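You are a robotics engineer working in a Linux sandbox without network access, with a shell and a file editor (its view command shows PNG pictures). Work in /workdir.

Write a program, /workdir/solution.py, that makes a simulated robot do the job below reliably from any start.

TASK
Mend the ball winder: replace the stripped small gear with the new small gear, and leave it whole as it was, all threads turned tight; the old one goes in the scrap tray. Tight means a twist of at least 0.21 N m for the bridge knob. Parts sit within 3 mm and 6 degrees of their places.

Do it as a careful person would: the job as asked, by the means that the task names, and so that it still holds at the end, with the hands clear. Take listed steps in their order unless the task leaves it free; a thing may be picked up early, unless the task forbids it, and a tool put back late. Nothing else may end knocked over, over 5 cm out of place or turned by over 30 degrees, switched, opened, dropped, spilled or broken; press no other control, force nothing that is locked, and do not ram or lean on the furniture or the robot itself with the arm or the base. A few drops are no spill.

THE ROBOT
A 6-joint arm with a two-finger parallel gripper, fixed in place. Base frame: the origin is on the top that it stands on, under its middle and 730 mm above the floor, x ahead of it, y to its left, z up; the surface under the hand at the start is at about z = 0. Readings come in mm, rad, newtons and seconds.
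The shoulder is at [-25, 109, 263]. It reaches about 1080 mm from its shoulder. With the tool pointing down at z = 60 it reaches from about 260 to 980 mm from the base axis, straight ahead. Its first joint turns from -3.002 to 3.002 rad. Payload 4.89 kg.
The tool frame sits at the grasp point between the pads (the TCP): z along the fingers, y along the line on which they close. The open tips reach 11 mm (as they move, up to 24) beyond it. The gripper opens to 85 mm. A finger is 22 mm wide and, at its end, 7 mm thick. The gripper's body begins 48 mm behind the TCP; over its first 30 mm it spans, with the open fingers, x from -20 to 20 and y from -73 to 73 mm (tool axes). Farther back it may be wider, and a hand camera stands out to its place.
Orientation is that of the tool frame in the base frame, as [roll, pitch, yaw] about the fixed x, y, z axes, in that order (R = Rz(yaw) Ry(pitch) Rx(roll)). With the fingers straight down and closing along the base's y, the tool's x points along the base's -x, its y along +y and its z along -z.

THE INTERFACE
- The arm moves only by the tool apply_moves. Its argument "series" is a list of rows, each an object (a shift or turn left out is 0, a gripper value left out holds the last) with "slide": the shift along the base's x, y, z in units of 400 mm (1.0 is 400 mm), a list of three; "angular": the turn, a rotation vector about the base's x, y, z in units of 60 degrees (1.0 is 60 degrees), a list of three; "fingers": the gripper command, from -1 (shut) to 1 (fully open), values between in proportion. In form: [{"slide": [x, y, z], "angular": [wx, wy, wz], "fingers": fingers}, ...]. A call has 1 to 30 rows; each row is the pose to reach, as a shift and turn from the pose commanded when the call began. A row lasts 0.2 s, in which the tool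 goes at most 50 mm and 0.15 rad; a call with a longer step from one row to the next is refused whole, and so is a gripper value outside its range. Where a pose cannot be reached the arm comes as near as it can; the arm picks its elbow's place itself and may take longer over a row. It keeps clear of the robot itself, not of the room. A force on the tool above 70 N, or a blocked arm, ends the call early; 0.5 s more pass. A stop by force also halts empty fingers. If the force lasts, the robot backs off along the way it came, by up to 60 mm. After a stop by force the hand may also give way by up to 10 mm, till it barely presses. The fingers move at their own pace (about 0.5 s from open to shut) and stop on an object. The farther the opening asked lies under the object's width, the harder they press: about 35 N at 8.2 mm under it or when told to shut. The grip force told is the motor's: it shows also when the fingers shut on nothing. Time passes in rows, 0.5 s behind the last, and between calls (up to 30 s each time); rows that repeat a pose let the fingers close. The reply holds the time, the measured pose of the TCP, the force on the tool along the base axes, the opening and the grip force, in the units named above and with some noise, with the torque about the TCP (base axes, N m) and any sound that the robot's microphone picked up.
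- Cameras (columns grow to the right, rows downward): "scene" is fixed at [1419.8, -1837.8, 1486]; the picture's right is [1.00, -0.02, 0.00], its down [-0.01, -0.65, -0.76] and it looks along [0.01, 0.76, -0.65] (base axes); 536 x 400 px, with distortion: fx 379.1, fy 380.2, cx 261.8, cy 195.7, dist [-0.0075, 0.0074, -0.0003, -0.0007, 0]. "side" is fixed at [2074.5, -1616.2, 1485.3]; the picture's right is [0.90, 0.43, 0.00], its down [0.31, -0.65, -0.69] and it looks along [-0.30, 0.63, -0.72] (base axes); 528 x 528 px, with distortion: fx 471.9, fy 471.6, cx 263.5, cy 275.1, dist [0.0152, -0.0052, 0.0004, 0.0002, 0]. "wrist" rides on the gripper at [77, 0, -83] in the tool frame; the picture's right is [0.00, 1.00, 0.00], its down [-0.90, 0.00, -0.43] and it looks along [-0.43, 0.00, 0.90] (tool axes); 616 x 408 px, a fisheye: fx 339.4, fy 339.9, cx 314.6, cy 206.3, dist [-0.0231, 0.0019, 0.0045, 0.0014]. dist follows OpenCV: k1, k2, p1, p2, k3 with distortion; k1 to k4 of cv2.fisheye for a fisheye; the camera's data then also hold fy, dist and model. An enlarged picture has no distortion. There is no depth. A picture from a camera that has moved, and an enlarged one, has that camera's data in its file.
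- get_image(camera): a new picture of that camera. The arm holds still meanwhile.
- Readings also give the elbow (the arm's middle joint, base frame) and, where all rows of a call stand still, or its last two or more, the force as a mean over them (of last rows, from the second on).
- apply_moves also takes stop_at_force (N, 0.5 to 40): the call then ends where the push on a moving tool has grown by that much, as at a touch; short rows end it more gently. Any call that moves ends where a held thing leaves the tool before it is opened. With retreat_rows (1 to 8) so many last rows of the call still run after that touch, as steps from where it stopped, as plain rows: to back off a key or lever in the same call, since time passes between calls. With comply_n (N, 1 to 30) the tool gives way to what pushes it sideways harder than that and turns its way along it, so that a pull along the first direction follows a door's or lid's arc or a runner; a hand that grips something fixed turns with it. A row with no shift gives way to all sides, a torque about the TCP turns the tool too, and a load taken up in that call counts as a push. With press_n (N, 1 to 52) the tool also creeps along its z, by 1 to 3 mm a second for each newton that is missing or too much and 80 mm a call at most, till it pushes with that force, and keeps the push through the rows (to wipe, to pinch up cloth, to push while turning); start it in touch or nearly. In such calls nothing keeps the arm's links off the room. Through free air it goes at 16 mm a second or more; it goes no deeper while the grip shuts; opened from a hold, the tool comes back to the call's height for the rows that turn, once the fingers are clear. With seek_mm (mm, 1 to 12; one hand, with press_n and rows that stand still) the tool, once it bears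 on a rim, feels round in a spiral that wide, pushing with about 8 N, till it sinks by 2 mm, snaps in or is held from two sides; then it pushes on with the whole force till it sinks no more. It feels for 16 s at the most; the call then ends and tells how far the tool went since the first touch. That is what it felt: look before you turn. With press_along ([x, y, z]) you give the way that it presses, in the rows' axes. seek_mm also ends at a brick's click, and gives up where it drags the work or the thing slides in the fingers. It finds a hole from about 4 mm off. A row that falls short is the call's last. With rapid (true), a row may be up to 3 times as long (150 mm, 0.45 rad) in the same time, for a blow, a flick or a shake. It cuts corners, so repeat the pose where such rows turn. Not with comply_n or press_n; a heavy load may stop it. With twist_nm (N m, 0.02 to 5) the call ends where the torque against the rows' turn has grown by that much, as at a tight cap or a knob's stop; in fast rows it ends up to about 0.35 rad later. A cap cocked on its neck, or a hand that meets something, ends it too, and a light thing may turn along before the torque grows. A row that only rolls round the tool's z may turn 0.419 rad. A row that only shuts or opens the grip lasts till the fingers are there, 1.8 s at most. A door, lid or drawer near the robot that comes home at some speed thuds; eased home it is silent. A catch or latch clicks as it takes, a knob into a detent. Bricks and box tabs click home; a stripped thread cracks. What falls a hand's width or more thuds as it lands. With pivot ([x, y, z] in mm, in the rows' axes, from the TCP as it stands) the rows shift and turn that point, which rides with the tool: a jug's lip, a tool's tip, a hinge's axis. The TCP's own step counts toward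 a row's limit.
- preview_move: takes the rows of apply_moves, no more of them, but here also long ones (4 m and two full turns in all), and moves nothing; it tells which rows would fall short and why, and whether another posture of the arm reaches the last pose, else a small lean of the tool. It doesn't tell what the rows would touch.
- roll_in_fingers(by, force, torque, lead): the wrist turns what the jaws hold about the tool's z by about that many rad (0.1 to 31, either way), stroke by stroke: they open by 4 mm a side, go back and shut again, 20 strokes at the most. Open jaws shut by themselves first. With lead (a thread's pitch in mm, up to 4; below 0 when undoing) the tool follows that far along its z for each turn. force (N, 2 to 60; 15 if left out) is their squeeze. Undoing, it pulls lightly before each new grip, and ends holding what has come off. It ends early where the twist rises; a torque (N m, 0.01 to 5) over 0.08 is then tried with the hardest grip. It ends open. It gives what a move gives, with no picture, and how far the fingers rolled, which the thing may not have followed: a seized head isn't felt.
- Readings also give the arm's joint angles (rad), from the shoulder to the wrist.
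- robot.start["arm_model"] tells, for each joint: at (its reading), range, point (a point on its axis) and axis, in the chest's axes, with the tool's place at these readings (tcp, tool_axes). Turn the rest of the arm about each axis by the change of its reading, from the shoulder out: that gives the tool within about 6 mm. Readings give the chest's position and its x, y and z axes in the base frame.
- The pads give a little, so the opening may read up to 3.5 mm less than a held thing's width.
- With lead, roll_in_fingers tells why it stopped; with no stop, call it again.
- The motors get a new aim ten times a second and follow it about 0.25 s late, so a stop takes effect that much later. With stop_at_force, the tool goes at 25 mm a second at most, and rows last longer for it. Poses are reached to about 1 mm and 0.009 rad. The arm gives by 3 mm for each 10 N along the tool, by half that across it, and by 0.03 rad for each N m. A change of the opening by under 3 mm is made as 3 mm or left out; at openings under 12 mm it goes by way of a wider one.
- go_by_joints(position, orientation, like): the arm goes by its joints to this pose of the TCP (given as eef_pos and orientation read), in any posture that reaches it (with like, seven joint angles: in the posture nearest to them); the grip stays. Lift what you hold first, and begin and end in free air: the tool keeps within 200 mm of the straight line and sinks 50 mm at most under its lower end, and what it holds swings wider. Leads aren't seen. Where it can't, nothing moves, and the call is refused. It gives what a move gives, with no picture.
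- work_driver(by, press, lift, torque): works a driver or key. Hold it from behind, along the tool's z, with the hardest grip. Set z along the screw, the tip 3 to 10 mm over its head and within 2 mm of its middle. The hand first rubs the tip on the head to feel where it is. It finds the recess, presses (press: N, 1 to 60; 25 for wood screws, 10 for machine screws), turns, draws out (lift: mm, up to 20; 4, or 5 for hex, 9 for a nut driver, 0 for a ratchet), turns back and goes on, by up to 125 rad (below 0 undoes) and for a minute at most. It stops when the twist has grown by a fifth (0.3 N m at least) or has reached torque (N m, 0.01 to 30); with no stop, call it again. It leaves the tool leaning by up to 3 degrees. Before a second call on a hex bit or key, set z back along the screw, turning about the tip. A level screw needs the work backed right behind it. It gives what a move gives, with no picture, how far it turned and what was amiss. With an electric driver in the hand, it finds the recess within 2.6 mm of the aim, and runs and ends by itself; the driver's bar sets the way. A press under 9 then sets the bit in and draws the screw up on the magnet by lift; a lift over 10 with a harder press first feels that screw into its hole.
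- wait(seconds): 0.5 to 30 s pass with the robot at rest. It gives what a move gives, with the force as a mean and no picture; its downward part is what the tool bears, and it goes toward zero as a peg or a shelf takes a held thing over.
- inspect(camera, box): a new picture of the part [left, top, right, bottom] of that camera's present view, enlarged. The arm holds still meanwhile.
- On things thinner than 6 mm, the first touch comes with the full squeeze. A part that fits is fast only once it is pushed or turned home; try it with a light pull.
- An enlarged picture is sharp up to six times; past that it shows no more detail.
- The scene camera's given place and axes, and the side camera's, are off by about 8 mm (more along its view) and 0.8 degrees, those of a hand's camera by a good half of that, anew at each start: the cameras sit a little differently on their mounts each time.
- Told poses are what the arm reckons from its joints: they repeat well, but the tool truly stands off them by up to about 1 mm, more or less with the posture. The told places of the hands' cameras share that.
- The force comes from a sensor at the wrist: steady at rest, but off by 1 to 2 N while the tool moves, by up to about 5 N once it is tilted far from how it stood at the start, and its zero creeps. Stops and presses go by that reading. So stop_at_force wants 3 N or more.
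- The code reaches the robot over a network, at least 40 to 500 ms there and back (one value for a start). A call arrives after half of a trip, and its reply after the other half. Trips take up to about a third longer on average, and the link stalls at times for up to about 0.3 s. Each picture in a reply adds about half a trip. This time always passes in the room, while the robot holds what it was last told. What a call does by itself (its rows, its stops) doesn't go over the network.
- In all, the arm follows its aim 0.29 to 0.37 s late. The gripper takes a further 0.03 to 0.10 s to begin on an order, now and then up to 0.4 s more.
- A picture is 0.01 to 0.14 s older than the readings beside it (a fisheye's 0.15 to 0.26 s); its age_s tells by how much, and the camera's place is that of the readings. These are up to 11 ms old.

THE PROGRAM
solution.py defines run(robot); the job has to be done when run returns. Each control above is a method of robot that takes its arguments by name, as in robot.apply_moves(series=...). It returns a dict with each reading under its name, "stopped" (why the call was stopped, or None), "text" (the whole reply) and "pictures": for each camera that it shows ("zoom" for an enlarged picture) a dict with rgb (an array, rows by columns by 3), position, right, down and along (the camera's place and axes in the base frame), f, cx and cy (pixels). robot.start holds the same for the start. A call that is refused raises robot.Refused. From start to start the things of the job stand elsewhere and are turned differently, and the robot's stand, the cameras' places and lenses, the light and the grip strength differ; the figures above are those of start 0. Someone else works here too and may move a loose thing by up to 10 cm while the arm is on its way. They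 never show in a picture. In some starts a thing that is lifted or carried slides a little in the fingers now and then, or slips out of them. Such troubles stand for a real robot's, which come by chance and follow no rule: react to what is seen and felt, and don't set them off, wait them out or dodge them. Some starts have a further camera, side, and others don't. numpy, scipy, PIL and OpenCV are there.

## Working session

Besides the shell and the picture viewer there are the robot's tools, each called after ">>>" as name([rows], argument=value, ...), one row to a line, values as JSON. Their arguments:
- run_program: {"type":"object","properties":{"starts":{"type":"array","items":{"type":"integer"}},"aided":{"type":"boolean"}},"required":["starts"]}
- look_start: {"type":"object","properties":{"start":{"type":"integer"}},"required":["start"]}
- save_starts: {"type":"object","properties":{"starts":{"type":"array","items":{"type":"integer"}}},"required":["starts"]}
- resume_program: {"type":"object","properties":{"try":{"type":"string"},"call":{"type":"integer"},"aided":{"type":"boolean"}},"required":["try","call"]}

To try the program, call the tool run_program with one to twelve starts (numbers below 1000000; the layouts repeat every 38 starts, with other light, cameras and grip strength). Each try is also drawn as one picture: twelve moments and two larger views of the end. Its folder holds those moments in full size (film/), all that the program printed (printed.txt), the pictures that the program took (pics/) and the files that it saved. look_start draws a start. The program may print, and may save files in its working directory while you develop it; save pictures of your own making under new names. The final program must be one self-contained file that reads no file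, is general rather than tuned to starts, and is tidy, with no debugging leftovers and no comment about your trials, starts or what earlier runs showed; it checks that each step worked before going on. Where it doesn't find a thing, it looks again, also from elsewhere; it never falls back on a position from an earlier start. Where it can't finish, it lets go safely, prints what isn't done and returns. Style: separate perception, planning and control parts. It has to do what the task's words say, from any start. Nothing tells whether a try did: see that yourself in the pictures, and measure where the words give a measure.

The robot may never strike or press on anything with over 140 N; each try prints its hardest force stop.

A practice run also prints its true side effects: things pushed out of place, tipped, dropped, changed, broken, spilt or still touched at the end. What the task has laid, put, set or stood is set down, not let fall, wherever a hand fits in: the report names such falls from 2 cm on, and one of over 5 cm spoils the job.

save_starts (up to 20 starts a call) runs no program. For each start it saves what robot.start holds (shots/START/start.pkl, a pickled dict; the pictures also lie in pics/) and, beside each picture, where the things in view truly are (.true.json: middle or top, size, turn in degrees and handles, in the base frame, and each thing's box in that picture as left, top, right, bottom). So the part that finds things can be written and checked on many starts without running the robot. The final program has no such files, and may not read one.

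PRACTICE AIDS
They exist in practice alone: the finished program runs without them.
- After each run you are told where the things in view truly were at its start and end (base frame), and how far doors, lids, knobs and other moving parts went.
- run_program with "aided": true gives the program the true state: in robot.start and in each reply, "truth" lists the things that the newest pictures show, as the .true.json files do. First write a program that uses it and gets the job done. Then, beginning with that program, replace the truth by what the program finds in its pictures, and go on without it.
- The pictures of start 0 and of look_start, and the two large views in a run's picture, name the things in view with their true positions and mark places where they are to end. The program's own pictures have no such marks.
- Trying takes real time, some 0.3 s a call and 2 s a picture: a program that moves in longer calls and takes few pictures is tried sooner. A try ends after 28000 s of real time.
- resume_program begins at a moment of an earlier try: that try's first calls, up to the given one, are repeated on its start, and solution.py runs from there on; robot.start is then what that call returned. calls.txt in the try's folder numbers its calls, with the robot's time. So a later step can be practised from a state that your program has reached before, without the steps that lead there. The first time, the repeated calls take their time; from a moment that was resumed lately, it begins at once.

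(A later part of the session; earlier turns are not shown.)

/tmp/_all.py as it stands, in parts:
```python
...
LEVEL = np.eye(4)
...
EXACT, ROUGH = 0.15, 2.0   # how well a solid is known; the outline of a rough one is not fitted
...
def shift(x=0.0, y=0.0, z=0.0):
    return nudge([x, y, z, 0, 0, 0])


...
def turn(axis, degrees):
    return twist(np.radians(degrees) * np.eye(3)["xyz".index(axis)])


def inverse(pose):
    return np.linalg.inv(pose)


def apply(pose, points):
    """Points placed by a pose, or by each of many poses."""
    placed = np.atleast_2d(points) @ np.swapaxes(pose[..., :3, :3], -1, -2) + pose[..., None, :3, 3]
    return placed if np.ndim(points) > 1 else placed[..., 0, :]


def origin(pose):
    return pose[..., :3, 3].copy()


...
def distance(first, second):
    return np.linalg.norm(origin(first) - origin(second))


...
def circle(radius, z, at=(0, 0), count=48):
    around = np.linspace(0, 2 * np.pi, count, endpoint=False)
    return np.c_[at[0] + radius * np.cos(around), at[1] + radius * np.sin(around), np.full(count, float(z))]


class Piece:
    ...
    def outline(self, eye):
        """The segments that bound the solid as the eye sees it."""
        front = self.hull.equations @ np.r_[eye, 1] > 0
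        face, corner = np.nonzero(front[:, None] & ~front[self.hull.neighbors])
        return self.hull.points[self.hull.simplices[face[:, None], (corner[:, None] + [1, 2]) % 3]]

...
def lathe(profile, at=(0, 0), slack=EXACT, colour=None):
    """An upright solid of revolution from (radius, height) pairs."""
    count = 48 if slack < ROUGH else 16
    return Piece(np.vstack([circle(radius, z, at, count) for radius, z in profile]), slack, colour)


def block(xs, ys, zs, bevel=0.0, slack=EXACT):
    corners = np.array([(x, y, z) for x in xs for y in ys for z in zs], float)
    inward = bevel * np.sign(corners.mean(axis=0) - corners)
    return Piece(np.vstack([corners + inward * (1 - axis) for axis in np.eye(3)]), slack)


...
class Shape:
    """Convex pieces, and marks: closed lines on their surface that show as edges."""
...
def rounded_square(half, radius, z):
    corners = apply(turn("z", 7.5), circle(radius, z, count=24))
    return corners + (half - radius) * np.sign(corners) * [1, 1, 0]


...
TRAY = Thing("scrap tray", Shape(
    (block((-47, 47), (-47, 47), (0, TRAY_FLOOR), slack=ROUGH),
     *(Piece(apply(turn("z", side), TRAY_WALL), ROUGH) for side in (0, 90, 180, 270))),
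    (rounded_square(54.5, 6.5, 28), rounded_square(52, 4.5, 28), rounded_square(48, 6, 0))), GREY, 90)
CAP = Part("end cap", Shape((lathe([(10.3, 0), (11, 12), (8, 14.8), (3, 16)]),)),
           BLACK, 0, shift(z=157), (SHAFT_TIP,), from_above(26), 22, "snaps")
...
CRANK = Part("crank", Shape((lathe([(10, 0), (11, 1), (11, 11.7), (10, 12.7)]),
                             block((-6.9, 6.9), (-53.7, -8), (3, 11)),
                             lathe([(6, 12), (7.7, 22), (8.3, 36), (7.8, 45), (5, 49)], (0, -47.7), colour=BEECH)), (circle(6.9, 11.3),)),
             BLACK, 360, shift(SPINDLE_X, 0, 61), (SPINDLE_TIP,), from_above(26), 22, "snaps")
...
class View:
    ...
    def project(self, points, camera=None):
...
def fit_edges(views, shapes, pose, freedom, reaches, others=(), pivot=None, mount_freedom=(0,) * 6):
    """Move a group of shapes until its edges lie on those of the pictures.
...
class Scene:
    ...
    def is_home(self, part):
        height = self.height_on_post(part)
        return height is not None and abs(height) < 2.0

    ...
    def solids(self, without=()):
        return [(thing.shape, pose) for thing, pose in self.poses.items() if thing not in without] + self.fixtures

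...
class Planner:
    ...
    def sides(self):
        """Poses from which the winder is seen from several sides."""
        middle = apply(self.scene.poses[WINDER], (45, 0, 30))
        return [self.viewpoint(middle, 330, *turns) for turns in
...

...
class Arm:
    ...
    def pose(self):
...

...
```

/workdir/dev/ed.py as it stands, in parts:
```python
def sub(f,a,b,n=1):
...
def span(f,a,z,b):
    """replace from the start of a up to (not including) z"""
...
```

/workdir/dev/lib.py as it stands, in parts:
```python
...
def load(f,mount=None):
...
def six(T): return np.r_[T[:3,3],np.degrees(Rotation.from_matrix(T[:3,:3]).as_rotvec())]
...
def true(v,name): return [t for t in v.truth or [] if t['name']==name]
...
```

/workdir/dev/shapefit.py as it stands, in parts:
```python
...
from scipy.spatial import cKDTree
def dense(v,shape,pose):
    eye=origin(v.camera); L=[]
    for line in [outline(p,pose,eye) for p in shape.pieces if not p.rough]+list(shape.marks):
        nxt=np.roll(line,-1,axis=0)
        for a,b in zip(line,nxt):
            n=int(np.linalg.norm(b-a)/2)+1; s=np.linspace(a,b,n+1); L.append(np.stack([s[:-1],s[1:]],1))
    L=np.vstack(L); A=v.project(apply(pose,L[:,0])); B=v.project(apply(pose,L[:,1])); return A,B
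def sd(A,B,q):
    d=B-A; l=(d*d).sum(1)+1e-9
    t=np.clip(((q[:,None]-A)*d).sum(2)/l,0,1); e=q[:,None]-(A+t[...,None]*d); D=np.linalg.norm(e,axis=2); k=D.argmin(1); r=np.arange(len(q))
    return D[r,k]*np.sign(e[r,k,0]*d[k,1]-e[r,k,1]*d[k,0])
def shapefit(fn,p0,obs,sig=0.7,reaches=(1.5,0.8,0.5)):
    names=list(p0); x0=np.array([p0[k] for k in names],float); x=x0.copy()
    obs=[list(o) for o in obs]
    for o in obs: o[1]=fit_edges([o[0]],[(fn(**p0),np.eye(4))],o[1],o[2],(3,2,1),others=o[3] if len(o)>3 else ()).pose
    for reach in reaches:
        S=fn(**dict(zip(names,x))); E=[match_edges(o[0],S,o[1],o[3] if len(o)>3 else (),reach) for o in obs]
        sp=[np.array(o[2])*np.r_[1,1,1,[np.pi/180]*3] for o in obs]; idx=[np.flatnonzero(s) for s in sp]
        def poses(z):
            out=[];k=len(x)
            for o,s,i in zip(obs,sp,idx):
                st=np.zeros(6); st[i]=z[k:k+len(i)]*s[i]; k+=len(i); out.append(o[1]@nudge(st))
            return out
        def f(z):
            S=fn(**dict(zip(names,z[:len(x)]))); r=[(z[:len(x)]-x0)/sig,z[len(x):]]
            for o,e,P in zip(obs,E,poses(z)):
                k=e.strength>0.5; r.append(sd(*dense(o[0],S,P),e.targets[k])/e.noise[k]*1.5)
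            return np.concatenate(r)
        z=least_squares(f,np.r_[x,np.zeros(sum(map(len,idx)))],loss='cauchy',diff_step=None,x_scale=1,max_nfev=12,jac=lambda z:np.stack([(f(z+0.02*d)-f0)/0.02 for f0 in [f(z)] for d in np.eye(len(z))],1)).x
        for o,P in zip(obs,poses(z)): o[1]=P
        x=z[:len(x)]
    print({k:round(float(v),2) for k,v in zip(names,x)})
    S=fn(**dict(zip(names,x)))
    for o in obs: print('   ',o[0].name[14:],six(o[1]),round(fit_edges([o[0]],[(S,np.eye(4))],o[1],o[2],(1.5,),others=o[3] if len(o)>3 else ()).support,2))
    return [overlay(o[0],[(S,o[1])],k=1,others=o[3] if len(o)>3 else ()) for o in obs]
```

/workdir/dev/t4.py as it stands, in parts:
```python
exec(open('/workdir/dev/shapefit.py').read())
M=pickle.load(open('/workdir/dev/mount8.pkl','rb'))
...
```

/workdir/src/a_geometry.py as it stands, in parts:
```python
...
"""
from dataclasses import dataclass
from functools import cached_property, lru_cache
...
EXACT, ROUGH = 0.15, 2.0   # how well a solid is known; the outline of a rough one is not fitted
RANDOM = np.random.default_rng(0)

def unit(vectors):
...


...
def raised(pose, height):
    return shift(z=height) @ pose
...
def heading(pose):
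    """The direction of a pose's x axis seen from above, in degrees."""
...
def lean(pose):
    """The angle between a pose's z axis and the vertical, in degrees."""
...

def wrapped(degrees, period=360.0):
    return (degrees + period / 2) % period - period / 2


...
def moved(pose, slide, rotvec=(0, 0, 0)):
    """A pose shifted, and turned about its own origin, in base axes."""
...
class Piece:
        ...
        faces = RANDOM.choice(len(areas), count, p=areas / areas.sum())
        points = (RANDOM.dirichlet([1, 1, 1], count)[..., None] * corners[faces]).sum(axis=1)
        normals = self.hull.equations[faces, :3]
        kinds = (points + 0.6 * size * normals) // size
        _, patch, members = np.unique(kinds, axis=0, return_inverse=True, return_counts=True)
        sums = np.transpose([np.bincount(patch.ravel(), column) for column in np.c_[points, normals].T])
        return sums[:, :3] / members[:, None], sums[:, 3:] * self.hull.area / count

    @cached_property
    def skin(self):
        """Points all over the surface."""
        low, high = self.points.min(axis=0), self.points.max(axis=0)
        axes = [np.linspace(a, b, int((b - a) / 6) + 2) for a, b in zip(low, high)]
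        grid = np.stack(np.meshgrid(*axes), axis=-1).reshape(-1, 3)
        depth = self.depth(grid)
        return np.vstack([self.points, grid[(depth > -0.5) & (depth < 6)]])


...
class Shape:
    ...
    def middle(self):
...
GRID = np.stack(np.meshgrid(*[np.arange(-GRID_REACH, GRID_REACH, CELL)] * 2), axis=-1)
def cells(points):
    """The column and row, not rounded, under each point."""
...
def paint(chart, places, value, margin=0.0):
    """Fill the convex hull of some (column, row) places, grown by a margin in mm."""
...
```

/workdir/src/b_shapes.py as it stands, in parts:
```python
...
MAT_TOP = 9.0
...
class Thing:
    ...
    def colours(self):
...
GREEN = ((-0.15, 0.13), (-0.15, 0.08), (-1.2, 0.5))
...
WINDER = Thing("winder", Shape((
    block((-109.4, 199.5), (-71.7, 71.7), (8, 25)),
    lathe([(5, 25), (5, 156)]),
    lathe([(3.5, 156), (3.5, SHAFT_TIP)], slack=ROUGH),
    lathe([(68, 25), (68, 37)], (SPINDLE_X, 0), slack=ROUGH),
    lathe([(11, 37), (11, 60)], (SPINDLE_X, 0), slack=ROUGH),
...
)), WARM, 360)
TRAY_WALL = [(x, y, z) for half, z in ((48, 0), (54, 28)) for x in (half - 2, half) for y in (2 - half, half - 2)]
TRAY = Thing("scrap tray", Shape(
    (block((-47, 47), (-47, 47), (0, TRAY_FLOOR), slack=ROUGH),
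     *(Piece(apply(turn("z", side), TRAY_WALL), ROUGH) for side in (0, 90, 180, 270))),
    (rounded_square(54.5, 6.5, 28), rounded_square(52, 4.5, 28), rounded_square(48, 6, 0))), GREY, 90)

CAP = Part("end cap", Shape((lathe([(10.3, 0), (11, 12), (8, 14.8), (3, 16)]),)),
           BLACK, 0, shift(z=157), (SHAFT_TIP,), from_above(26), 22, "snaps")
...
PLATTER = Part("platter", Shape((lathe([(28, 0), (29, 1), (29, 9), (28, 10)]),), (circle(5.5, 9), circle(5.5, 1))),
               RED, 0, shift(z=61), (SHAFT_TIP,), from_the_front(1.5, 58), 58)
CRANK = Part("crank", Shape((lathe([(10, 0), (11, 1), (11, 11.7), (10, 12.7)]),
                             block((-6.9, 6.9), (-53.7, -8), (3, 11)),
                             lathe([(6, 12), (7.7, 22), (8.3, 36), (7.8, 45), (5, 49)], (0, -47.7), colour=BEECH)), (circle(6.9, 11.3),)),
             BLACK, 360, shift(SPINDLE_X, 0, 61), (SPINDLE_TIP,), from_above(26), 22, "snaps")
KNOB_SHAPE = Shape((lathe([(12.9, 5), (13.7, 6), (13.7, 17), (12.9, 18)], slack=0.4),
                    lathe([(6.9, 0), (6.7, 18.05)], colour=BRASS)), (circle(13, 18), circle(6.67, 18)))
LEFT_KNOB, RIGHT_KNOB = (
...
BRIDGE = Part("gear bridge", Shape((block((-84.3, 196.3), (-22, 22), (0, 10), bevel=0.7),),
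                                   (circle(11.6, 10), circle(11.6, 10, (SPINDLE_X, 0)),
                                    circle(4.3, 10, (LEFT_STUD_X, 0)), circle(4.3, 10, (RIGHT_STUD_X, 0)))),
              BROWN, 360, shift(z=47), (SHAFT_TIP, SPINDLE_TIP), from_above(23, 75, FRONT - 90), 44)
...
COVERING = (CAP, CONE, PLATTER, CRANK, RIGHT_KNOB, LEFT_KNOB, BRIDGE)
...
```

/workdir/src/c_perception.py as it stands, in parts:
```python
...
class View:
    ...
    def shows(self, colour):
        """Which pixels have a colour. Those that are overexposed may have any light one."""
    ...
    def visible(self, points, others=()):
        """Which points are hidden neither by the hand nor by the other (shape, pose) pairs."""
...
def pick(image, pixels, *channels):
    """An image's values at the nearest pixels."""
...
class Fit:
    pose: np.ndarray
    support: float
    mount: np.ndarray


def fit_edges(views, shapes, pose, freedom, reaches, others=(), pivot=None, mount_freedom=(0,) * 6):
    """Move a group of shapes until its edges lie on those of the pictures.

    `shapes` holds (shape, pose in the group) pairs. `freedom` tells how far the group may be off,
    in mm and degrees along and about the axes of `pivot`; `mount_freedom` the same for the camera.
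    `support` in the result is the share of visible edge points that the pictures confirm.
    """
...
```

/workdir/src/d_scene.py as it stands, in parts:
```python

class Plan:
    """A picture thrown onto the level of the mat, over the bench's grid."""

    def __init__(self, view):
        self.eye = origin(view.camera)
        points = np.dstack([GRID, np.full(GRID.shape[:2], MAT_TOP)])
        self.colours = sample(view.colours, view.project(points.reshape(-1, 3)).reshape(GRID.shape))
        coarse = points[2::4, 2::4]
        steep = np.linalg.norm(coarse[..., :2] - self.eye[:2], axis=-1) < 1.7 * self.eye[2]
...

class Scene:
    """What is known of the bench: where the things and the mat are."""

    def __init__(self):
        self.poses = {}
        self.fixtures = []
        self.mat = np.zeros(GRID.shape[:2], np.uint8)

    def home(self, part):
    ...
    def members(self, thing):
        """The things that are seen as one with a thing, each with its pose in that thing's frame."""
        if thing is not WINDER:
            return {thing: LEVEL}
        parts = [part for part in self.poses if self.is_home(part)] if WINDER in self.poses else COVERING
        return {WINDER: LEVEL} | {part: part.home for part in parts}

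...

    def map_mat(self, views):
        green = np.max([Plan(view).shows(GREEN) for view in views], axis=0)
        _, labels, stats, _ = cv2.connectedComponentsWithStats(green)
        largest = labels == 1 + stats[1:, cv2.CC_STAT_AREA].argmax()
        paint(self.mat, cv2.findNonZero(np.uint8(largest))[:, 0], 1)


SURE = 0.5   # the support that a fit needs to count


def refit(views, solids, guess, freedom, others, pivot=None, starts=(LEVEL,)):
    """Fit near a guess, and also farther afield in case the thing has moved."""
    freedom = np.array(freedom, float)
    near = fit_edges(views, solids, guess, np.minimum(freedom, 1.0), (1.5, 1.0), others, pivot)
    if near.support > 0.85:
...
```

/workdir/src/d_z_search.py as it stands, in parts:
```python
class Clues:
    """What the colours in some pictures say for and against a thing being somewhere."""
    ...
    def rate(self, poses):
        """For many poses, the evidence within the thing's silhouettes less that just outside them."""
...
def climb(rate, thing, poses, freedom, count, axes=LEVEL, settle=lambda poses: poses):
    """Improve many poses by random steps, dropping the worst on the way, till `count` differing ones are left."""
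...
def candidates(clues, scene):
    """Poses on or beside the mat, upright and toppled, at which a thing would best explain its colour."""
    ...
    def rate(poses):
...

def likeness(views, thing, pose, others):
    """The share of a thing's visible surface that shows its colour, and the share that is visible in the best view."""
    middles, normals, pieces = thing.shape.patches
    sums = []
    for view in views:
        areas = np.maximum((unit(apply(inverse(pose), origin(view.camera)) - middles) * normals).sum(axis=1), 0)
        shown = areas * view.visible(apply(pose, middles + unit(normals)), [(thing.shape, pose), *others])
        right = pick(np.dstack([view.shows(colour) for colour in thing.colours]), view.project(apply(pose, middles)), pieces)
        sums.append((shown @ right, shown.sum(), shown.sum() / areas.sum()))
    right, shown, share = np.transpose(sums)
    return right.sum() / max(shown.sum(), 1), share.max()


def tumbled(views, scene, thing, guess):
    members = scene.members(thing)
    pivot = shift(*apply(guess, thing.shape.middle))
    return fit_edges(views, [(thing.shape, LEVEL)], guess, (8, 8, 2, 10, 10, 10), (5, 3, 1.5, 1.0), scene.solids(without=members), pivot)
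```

View /tmp/m.png

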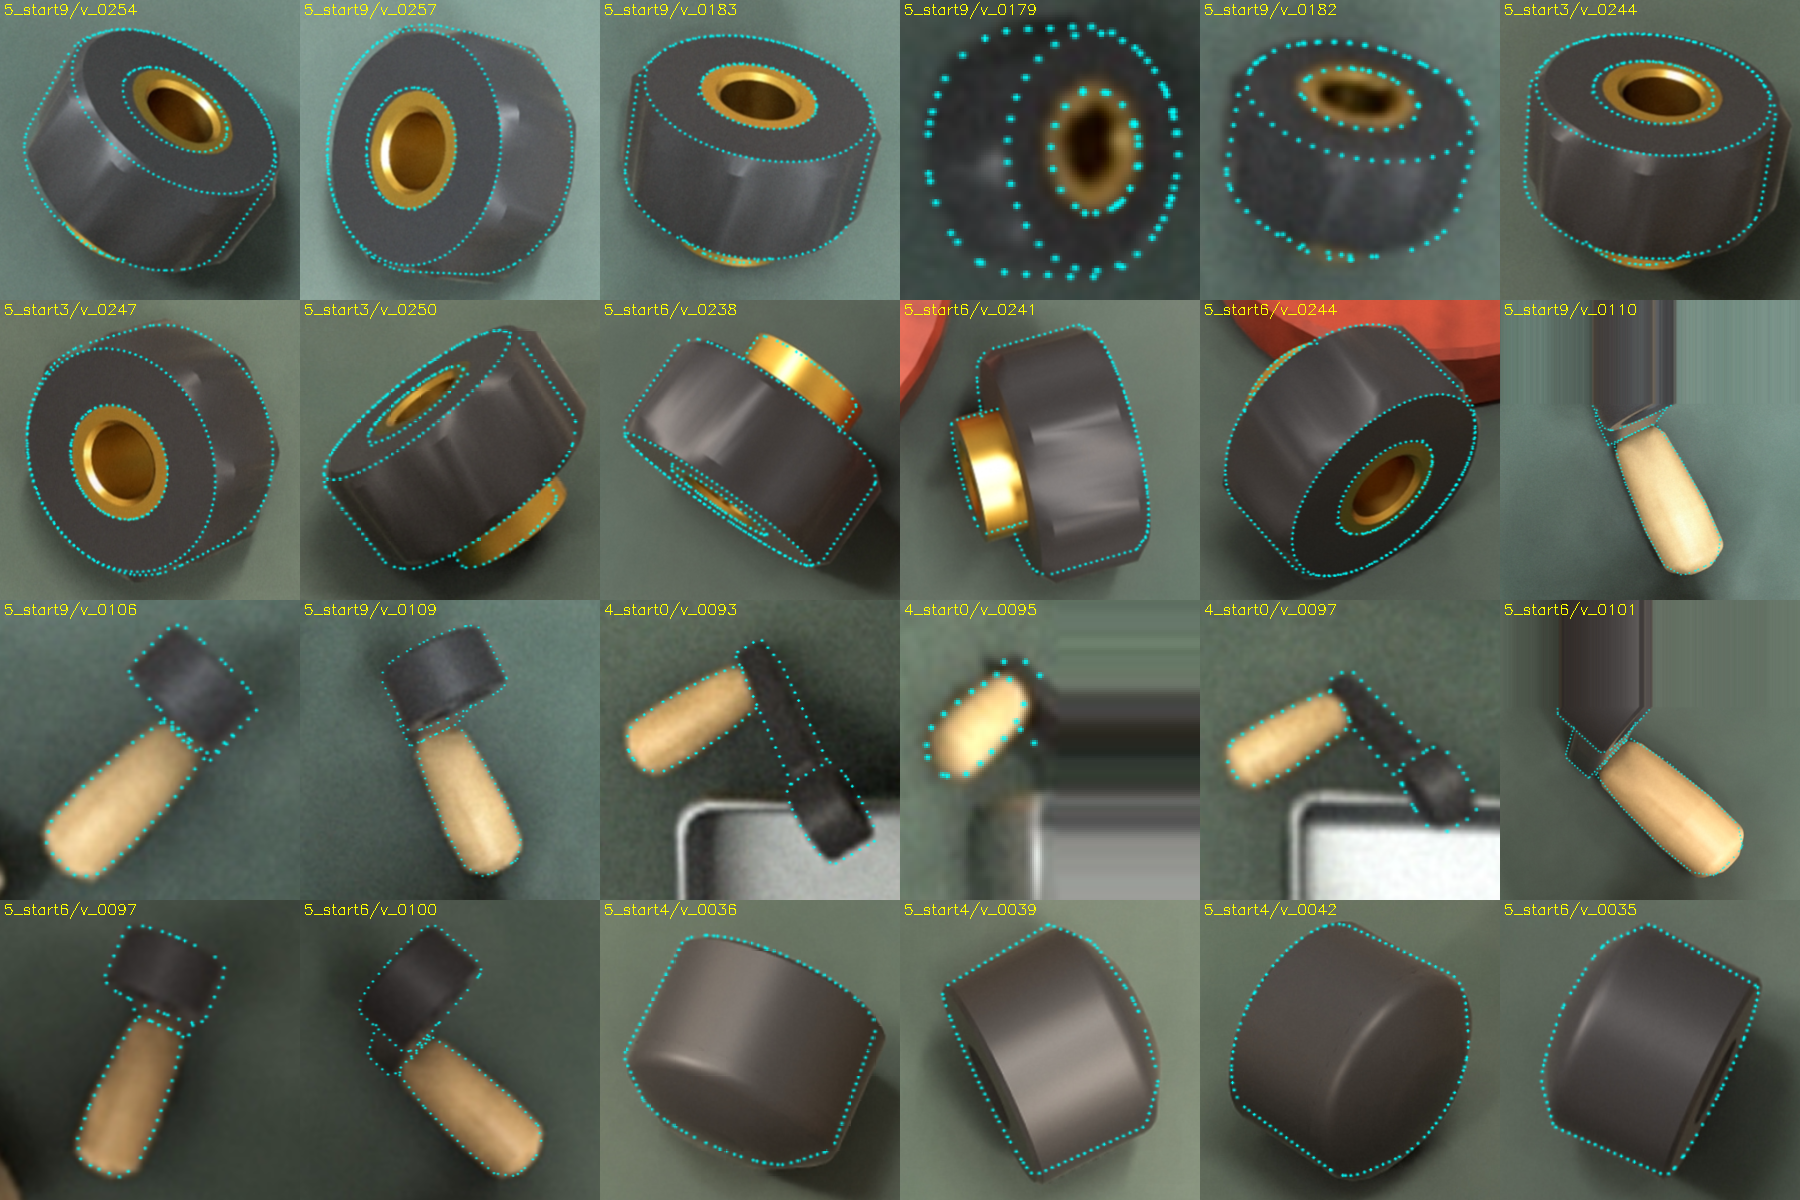

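```bash
cd /workdir && python3 - <<'E'
s=open('/workdir/dev/shapefit.py').read()
i=s.index('def dense'); j=s.index('def sd')
s=s[:i]+'''def dense(v,shape,pose):
    eye=apply(inverse(pose),origin(v.camera))
    L=np.vstack([p.outline(eye) for p in shape.pieces if p.slack<ROUGH]+[np.stack([m,np.roll(m,-1,axis=0)],1) for m in shape.marks])
    return v.project(apply(pose,L[:,0])),v.project(apply(pose,L[:,1]))
'''+s[j:]
s=s.replace("return D[r,k]*np.sign(e[r,k,0]*d[k,1]-e[r,k,1]*d[k,0])","n=np.c_[d[k,1],-d[k,0]]; return D[r,k]*np.sign((e[r,k]*n).sum(1))*np.sign((n*N).sum(1))").replace("def sd(A,B,q)","def sd(A,B,q,N)").replace("e.targets[k])/","e.targets[k],e.normals[k])/")
s=s.replace("    for o in obs: print('   ',o[0].name[14:],six(o[1]),round(","    print([round(float(").replace("else ()).support,2))\n","else ()).support),2) for o in obs])\n")
open('/workdir/dev/shapefit.py','w').write(s)
E
cat > /tmp/a.py <<'E'
exec(open('/workdir/dev/shapefit.py').read())
OBS=pickle.load(open('/tmp/obs.pk','rb')); F6=(1,1,1,1.5,1.5,1.5)
def obs(k,n=8): return [(v,p,F6) for F,p in OBS[k] for v in map(load,F) if not v.fisheye][:n]
def held(th,files):
    out=[]
    for f in files:
        v=load('runs/'+f+'.pk'); out.append((v,v.tool@v.held if v.part else v.scene.poses[th],(1,1,0.5,1,1,1)))
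    return out
ims=[]
w=sys.argv[1]
if w=='a':
    ims+=shapefit(lambda r0,r1,r2,z2,r3,z3,r4:Shape((lathe([(r0,0),(r1,0.8),(r2,z2),(r3,z3),(r4,16)]),)),dict(r0=10.2,r1=11,r2=11,z2=12,r3=8,z3=14.8,r4=3),obs('end cap'))[:4]
    ims+=shapefit(lambda r0,z0,r1,z1,z2,r2,b,i:Shape((lathe([(r0,z0),(r1,z1),(r1,z2),(r2,18)],slack=0.4),lathe([(b,0),(b,10)])),(circle(r2,18),circle(i,18))),dict(r0=13,z0=5,r1=13.8,z1=6,z2=17,r2=13,b=7,i=6.67),obs('bridge knob',9))[3:9]
else:
    O=obs('crank')+[(v,p,F6) for F,p in OBS['crank'] for v in map(load,F) if v.fisheye and '095' not in v.name]+held(CRANK,['024_start9/v_0084','024_start9/v_0088'] if 0 else [])
    ims+=shapefit(lambda w,e,z0,z1,r0,r1,r2,r3,r4,top:Shape((lathe([(10,0),(11,1),(11,11.7),(10,12.7)]),block((-w,w),(-e,-8),(z0,z1)),lathe([(r0,12),(r1,22),(r2,36),(r3,45),(r4,top)],(0,-47.7))),(circle(6.9,11.3),)),dict(w=6.5,e=53.7,z0=3,z1=11,r0=6,r1=7.7,r2=8.3,r3=7.8,r4=5,top=49),O)[:2]
    ims+=shapefit(lambda r0,r1,r2,r3,b:Shape((lathe([(r0,0),(r1,1),(r2,83),(r3,84)]),),(circle(5.5,82.5),circle(b,1))),dict(r0=21,r1=22,r2=15,r3=14,b=5.5),obs('winding cone'))[:4]
    T=[]
    for f in ('024_start9/v_0271','024_start0/v_0093','024_start0/v_0097','024_start1/v_0274','024_start9/v_0279','024_start9/v_0004','024_start10/v_0006'):
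        try:
            v=load('runs/'+f+'.pk'); t=true(v,'scrap tray')[0]; T.append((v,shift(*t['centre'][:2],9)@turn('z',t['yaw']),(2,2,0,0,0,1),[(v.part.shape,v.tool@v.held)] if v.part else []))
        except Exception as e: print(f,e)
    ims+=shapefit(lambda a,b,c,d,zf:Shape(TRAY.shape.pieces,(rounded_square(a,6.5,28),rounded_square(b,4.5,28),rounded_square(c,6,0),rounded_square(d,3,zf))),dict(a=54.5,b=52,c=48,d=46,zf=4.3),T,sig=2,reaches=(3,2,1.5))[:4]
ims=[cv2.resize(i,(450,int(450*i.shape[0]/i.shape[1])),interpolation=cv2.INTER_AREA) for i in ims]; pickle.dump(ims,open(f'/tmp/ims{w}.pk','wb'))
E
export OMP_NUM_THREADS=1; (python3 /tmp/a.py a > /tmp/a.txt 2>&1 & python3 /tmp/a.py b > /tmp/b.txt 2>&1; wait); tail /tmp/a.txt /tmp/b.txt
```

```text
==> /tmp/a.txt <==
{'r0': 10.49, 'r1': 10.93, 'r2': 10.92, 'z2': 12.45, 'r3': 10.42, 'z3': 13.23, 'r4': 5.84}
[0.87, 0.82, 0.87, 0.88, 0.81, 0.83, 0.63, 0.65]
{'r0': 13.12, 'z0': 5.04, 'r1': 14.29, 'z1': 7.4, 'z2': 16.59, 'r2': 13.03, 'b': 7.59, 'i': 6.63}
[0.92, 0.85, 0.89, 0.89, 0.78, 0.85, 0.79, 0.88, 0.88]

==> /tmp/b.txt <==
{'w': 6.64, 'e': 53.72, 'z0': 3.13, 'z1': 11.66, 'r0': 6.52, 'r1': 7.57, 'r2': 8.5, 'r3': 8.07, 'r4': 4.66, 'top': 49.61}
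[0.79, 0.76, 0.82, 0.89, 0.72, 0.86, 0.78, 0.76]
{'r0': 20.93, 'r1': 22.04, 'r2': 15.03, 'r3': 14.08, 'b': 5.5}
[1.0, 1.0, 1.0, 1.0, 1.0, 1.0, 1.0, 0.99]
024_start9/v_0004 list index out of range
{'a': 55.3, 'b': 52.5, 'c': 49.46, 'd': 47.28, 'zf': 3.89}
[0.63, 0.72, 0.63, 0.65, 0.58, 0.71]
```

```bash
cd /workdir && cat > /tmp/a.py <<'E'
exec(open('/workdir/dev/shapefit.py').read())
OBS=pickle.load(open('/tmp/obs.pk','rb')); F6=(1,1,1,1.5,1.5,1.5)
def obs(k,n=8): return [(v,p,F6) for F,p in OBS[k] for v in map(load,F) if not v.fisheye][:n]
O=obs('end cap',11)
for r in (9,10,11):
    for f in sorted(glob.glob(f'runs/024_start{r}/v_*.pk'))[:14]:
        v=load(f)
        if not v.fisheye and (v.part is CAP or (not v.part and v.scene.is_home(CAP))): O.append((v,v.tool@v.held if v.part else v.scene.poses[CAP],(1,1,1,0,0,0)))
for prof in ([(11,0),(11,12),(8,14.8),(3,16)],[(10.3,0),(11,0.8),(11,12),(9.5,14),(5,16)],[(10.3,0),(11,0.8),(11,12.4),(10.4,13.2),(5.8,16)],[(10.4,0),(11,0.7),(11,12.6),(8.6,14.6),(4.4,16)],[(10.4,0),(11,0.7),(11,12.6),(7.7,15.2),(2,16)]):
    S=Shape((lathe(prof),)); r=np.array([fit_edges([v],[(S,LEVEL)],p,f,(2,1.5,1,1)).support for v,p,f in O]); print(prof,r[:11].mean().round(2),r[11:].mean().round(2),len(r))
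cases=[c for c in pickle.load(open('dev/cases.pk','rb')) if c[1]=='scrap tray' and c[2]][::9]
M=dict(out=rounded_square(55.2,6.5,28),mid=rounded_square(54,6.5,28),inn=rounded_square(52.7,4.5,28),base=rounded_square(49.4,6,0),floor=rounded_square(47.3,3,4))
V=[(load(f),t) for f,n,t in cases]
for keys in (['out'],['mid'],['inn'],['base'],['floor'],['out','base'],['out','inn','base'],['out','base','floor']):
    S=Shape(TRAY.shape.pieces,tuple(M[k] for k in keys)); r=[]
    for v,t in V:
        P=shift(*t['centre'][:2],9)@turn('z',t['yaw']); f=fit_edges([v],[(S,LEVEL)],P,(2,2,0,0,0,1),(2,1.5,1),v.scene.solids([TRAY])); r.append((f.support,distance(f.pose,P)))
    print(keys,np.percentile(r,[10,50,90],axis=0).T.round(2).tolist())
E
python3 /tmp/a.py
```

```text
[(11, 0), (11, 12), (8, 14.8), (3, 16)] 0.76 0.95 20
[(10.3, 0), (11, 0.8), (11, 12), (9.5, 14), (5, 16)] 0.79 0.95 20
[(10.3, 0), (11, 0.8), (11, 12.4), (10.4, 13.2), (5.8, 16)] 0.8 0.95 20
[(10.4, 0), (11, 0.7), (11, 12.6), (8.6, 14.6), (4.4, 16)] 0.8 0.95 20
[(10.4, 0), (11, 0.7), (11, 12.6), (7.7, 15.2), (2, 16)] 0.78 0.96 20
['out'] [[0.56, 0.91, 0.97], [0.47, 1.43, 2.18]]
['mid'] [[0.72, 0.95, 0.99], [0.77, 1.76, 2.45]]
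['inn'] [[0.54, 0.75, 0.91], [0.78, 1.39, 2.15]]
['base'] [[0.13, 0.91, 0.95], [0.76, 3.6, 4.56]]
['floor'] [[0.51, 0.66, 0.96], [1.44, 2.79, 3.67]]
['out', 'base'] [[0.53, 0.62, 0.7], [0.47, 1.66, 2.5]]
['out', 'inn', 'base'] [[0.44, 0.53, 0.76], [0.5, 1.29, 2.31]]
['out', 'base', 'floor'] [[0.38, 0.51, 0.65], [0.4, 1.4, 2.04]]
```

```bash
cd /workdir && cat > /tmp/e.py <<'E'
exec(open('/workdir/dev/ed.py').read())
sub('b_shapes.py','lathe([(10.3, 0), (11, 12), (8, 14.8), (3, 16)])','lathe([(10.4, 0), (11, 0.7), (11, 12.6), (8.6, 14.6), (4.4, 16)])')
sub('b_shapes.py','(rounded_square(54.5, 6.5, 28), rounded_square(52, 4.5, 28), rounded_square(48, 6, 0))','(rounded_square(54.3, 6.5, 28),)')
sub('b_shapes.py','((48, 0), (54, 28))','((50, 0), (54.5, 27.5))')
sub('b_shapes.py','block((-47, 47), (-47, 47)','block((-49, 49), (-49, 49)')
sub('b_shapes.py','(12.9, 5), (13.7, 6), (13.7, 17), (12.9, 18)','(13, 5), (14.1, 7), (14.1, 16.6), (13, 18)')
sub('b_shapes.py','lathe([(6.9, 0), (6.7, 18.05)]','lathe([(7.5, 0), (7.5, 5), (6.6, 18.05)]')
sub('b_shapes.py','block((-6.9, 6.9), (-53.7, -8), (3, 11))','block((-6.6, 6.6), (-53.7, -8), (3, 11.5))')
sub('b_shapes.py','(6, 12), (7.7, 22), (8.3, 36), (7.8, 45), (5, 49)','(6.5, 12), (8.5, 35), (8, 45), (4.7, 49.5)')
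sub('a_geometry.py','''def wrapped(''','''def levelled(pose):
    return shift(*origin(pose)) @ turn("z", heading(pose))


def wrapped(''')
# Plan -> mat mapping only
span('d_scene.py','class Plan:','class Scene:','')
span('d_scene.py','    def map_mat(','SURE =','''    def map_mat(self, views):
        points = np.c_[GRID[2::4, 2::4].reshape(-1, 2), np.full(self.mat.size // 16, MAT_TOP)]
        green = np.zeros(len(points), bool)
        for view in views:
            eye = origin(view.camera)
            seen = np.linalg.norm(points - eye, axis=1) < 2 * eye[2]
            seen[seen] = view.visible(points[seen])
            green |= seen & pick(view.shows(GREEN), view.project(points))
        green = cv2.morphologyEx(np.uint8(green).reshape(len(GRID) // 4, -1), cv2.MORPH_OPEN, np.ones((2, 2)))
        _, labels, stats, _ = cv2.connectedComponentsWithStats(green)
        paint(self.mat, cells(points[labels.ravel() == 1 + stats[1:, cv2.CC_STAT_AREA].argmax()]), 1, 2)


''')
sub('d_scene.py','np.ones((2, 2)))','np.ones((3, 3)))')
span('d_scene.py','SURE =',None,'')
s=open('/workdir/src/d_z_search.py').read()
s=s[:s.index('def likeness')]+'''def likeness(views, thing, pose, others):
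    """Up to 1 if enough of a thing's surface is in view, and most of that has the right colour."""
    middles, normals, pieces = thing.shape.patches
    sums = []
    for view in filter(lambda view: view.fisheye, views):
        areas = np.maximum((unit(apply(inverse(pose), origin(view.camera)) - middles) * normals).sum(axis=1), 0)
        shown = areas * view.visible(apply(pose, middles + unit(normals)), [(thing.shape, pose), *others])
        matching = np.dstack([view.shows(colour) for colour in thing.colours])
        sums.append((shown @ pick(matching, view.project(apply(pose, middles)), pieces), shown.sum(), areas.sum()))
    right, shown, whole = np.transpose(sums)
    return min(right.sum() / max(shown.sum(), 1) / 0.6, 1) * min((shown / whole).max() / 0.2, 1)


def refit(views, solids, guess, freedom, others, pivot=None, starts=(LEVEL,)):
    """Fit near a guess, and also farther afield in case the thing has moved."""
    near = fit_edges(views, solids, guess, np.minimum(freedom, 1.0), (1.5, 1.0), others, pivot)
    if near.support > CERTAIN:
        return near
    far = best_of(fit_edges(views, solids, guess @ start, freedom, (7, 3.5, 1.5, 1.0), others, pivot) for start in starts)
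    return far if far.support > near.support + 0.04 else near


def judged(fit, views, thing, others):
    """A fit whose support also counts the colours."""
    return replace(fit, support=fit.support * likeness(views, thing, fit.pose, others))


def sight(views, scene, thing, guess):
    """Fit a thing that stands or lies about where it is guessed to."""
    members = scene.members(thing)
    solids, others = [(member.shape, place) for member, place in members.items()], scene.solids(without=members)
    starts = [turn("z", third * thing.period / 3) for third in (0, 1, -1)] if 0 < thing.period < 30 else [LEVEL]
    if lean(guess) < UPRIGHT:
        freedom = (8, 8, 0.5, 3 * (thing is CRANK), 0, min(thing.period, 6))
        fit = refit(views, solids, levelled(guess), freedom, others, starts=starts)
    else:
        fit = refit(views, solids, guess, (8, 8, 2, 10, 10, 10), others, shift(*apply(guess, thing.shape.middle)), starts)
    return fit if thing is WINDER else judged(fit, views, thing, others)


def sight_on_post(views, scene, part, height=0.0):
    """Fit a part that is taken to be on its post, at about that height above its home."""
    freedom, others = (0.7, 0.7, 5, 0, 0, min(part.period, 6)), scene.solids([part])
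    fit = refit(views, [(part.shape, LEVEL)], raised(scene.home(part), height), freedom, others)
    return judged(fit, views, part, others)


def sight_in_hand(views, scene, part, held):
    """Fit a part between the fingers, where it may have slid and turned; poses are in the tool frame."""
    tool = views[0].tool

    def fit_from(guess):
        freedom = (5, 0.7, 5, 0.5, 8, min(part.period, 4))
        return judged(refit(views, [(part.shape, LEVEL)], guess, freedom, (), tool @ shift(z=15)), views, part, ())

    fit = fit_from(tool @ held)
    if fit.support < LIKELY:
        swings = [tool @ shift(z=15 + slide) @ turn("y", swing) @ shift(z=-15) @ held
                  for slide in (-10, 0, 10, 20) for swing in range(-75, 76, 15)]
        clues = Clues(views[-1:], part, scene.solids())
        rival = best_of(map(fit_from, climb(clues.rate, part, np.array(swings), (0.15, 0, 0.15, 1, 12, 4), 6, tool)))
        fit = rival if rival.support > fit.support + 0.08 else fit
    return replace(fit, pose=inverse(tool) @ fit.pose)


def search(views, scene, thing):
    """Fits of a thing anywhere in some pictures, the best first."""
    clues = Clues([view for view in views if view.fisheye], thing, scene.solids([thing]))
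    reverse = thing.shape.reversed("z" if thing.period == 360 else "x")
    guesses = [pose @ twin for pose in candidates(clues, scene) for twin in (LEVEL, reverse)]
    if thing in (PLATTER, BRIDGE):
        guesses = [pose @ thing.shape.reversed("x") if lean(pose) > 90 else pose for pose in guesses]
    fits = [sight(views, scene, thing, pose) for pose in guesses if isinstance(thing, Part) or lean(pose) < UPRIGHT]
    if isinstance(thing, Part):
        fits.append(sight_on_post(views, scene, thing))
    for fit in fits * (len(views) > 1):
        close = [fit_edges([view], [(thing.shape, LEVEL)], fit.pose, (1, 1, 1, 0, 0, 0), (1.5, 1.0), scene.solids([thing]))
                 for view in views if not view.fisheye]
        if close:
            fit.support = np.mean([each.support for each in close]) * likeness(views, thing, fit.pose, scene.solids([thing]))
    return sorted(fits, key=lambda fit: -fit.support - 0.3 * clues.rate(fit.pose[None])[0] - 0.05 * (lean(fit.pose) < UPRIGHT))


def calibrate(views, guess):
    """Fit the whole winder and the camera's mount together, best to pictures from several sides."""
    for view in views:
        view.mount = LEVEL
    solids = [(WINDER.shape, LEVEL)] + [(part.shape, part.home) for part in COVERING]
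    return fit_edges(views, solids, guess, (10, 10, 0.5, 0, 0, 3), (12, 8, 5, 3, 1.5, 1.5),
                     mount_freedom=(5, 5, 5, 0.7, 0.7, 0.7))


def search_winder(view):
    guesses = candidates(Clues([view], WINDER, []), Scene())
    return best_of(calibrate([view], pose @ twin) for pose in guesses for twin in (LEVEL, WINDER.shape.reversed("z")))
'''
open('/workdir/src/d_z_search.py','w').write(s)
sub('c_perception.py','''    pose: np.ndarray
    support: float
    mount: np.ndarray
''','''    pose: np.ndarray
    support: float
    mount: np.ndarray


POSSIBLE, SURE, LIKELY, CERTAIN = 0.3, 0.5, 0.7, 0.85   # grades of support


def best_of(fits):
    return max(fits, key=lambda fit: fit.support, default=Fit(LEVEL, 0.0, LEVEL))
''')
sub('a_geometry.py','import dataclass','import dataclass, replace')
sub('a_geometry.py','RANDOM = np','UPRIGHT = 6.0   # a thing that leans by fewer degrees counts as upright\nRANDOM = np')
sub('a_geometry.py','''    @cached_property
    def size(self):''','''    def reversed(self, axis):
        """Half a turn about an axis through its middle."""
        return shift(*self.middle) @ turn(axis, 180) @ shift(*-self.middle)

    @cached_property
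    def size(self):''')
sub('d_scene.py','''        if thing is not WINDER:
            return {thing: LEVEL}
        parts = [part for part in self.poses if self.is_home(part)] if WINDER in self.poses else COVERING
        return {WINDER: LEVEL} | {part: part.home for part in parts}''','''        return {thing: LEVEL} | {part: part.home for part in self.poses if thing is WINDER and self.is_home(part)}''')
E
python3 /tmp/e.py; cat > dev/regress_find.py <<'E'
exec(open('/workdir/dev/lib.py').read())
for run in sorted(glob.glob('runs/02[2-9]_*')):
    F=sorted(glob.glob(run+'/v_*.pk'))
    if not F: continue
    v=load(F[0]); t0=time.time(); f=search_winder(v); t=true(v,'winding cone')
    print(run[5:],round(float(f.support),2),(origin(f.pose)-t[0]['centre'])[:2].round(0) if t else None,round(heading(f.pose)),'%.1f'%(time.time()-t0),end=' | ')
E
python3 dev/regress_find.py
```

```text
022_start0 0.79 [-4. -2.] 90 2.1 | 022_start2 0.82 [1. 1.] 90 1.6 | 022_start21 0.85 [-2.  5.] 89 1.5 | 023_start1 0.6 [ -3. 114.] -90 1.7 | 023_start21 0.86 [-3.  1.] 89 1.6 | 023_start3 0.51 [0. 9.] 90 1.7 | 023_start4 0.89 [-0.  2.] 91 1.6 | 023_start5 0.91 [-3.  1.] 90 1.7 | 023_start6 0.87 [-2.  1.] 90 1.6 | 023_start7 0.89 [-3.  0.] 90 1.6 | 023_start8 0.4 [ -5. 136.] -90 1.5 | 024_start0 0.88 [-3. -3.] 90 1.6 | 024_start1 0.91 [-2. -0.] 90 1.5 | 024_start10 0.91 [3. 1.] 90 1.6 | 024_start11 0.86 [ 4. -4.] 90 1.5 | 024_start12 0.9 [ 5. -0.] 91 1.5 | 024_start13 0.88 [ 0. -1.] 90 1.4 | 024_start14 0.88 [-2.  2.] 90 1.6 | 024_start15 0.88 [-1. -1.] 91 1.6 | 024_start16 0.89 [0. 1.] 90 1.6 | 024_start17 0.89 [-4.  1.] 90 1.5 | 024_start2 0.89 [ 1. -3.] 90 1.8 | 024_start9 0.49 [ 3. 19.] 89 1.6 | 025_start3 0.87 [ 0. -4.] 90 1.7 | 025_start4 0.88 [-1.  3.] 90 1.7 | 025_start6 0.89 [-1.  1.]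 90 1.9 | 025_start9 0.44 [  2. 125.] -91 1.6 | 
```

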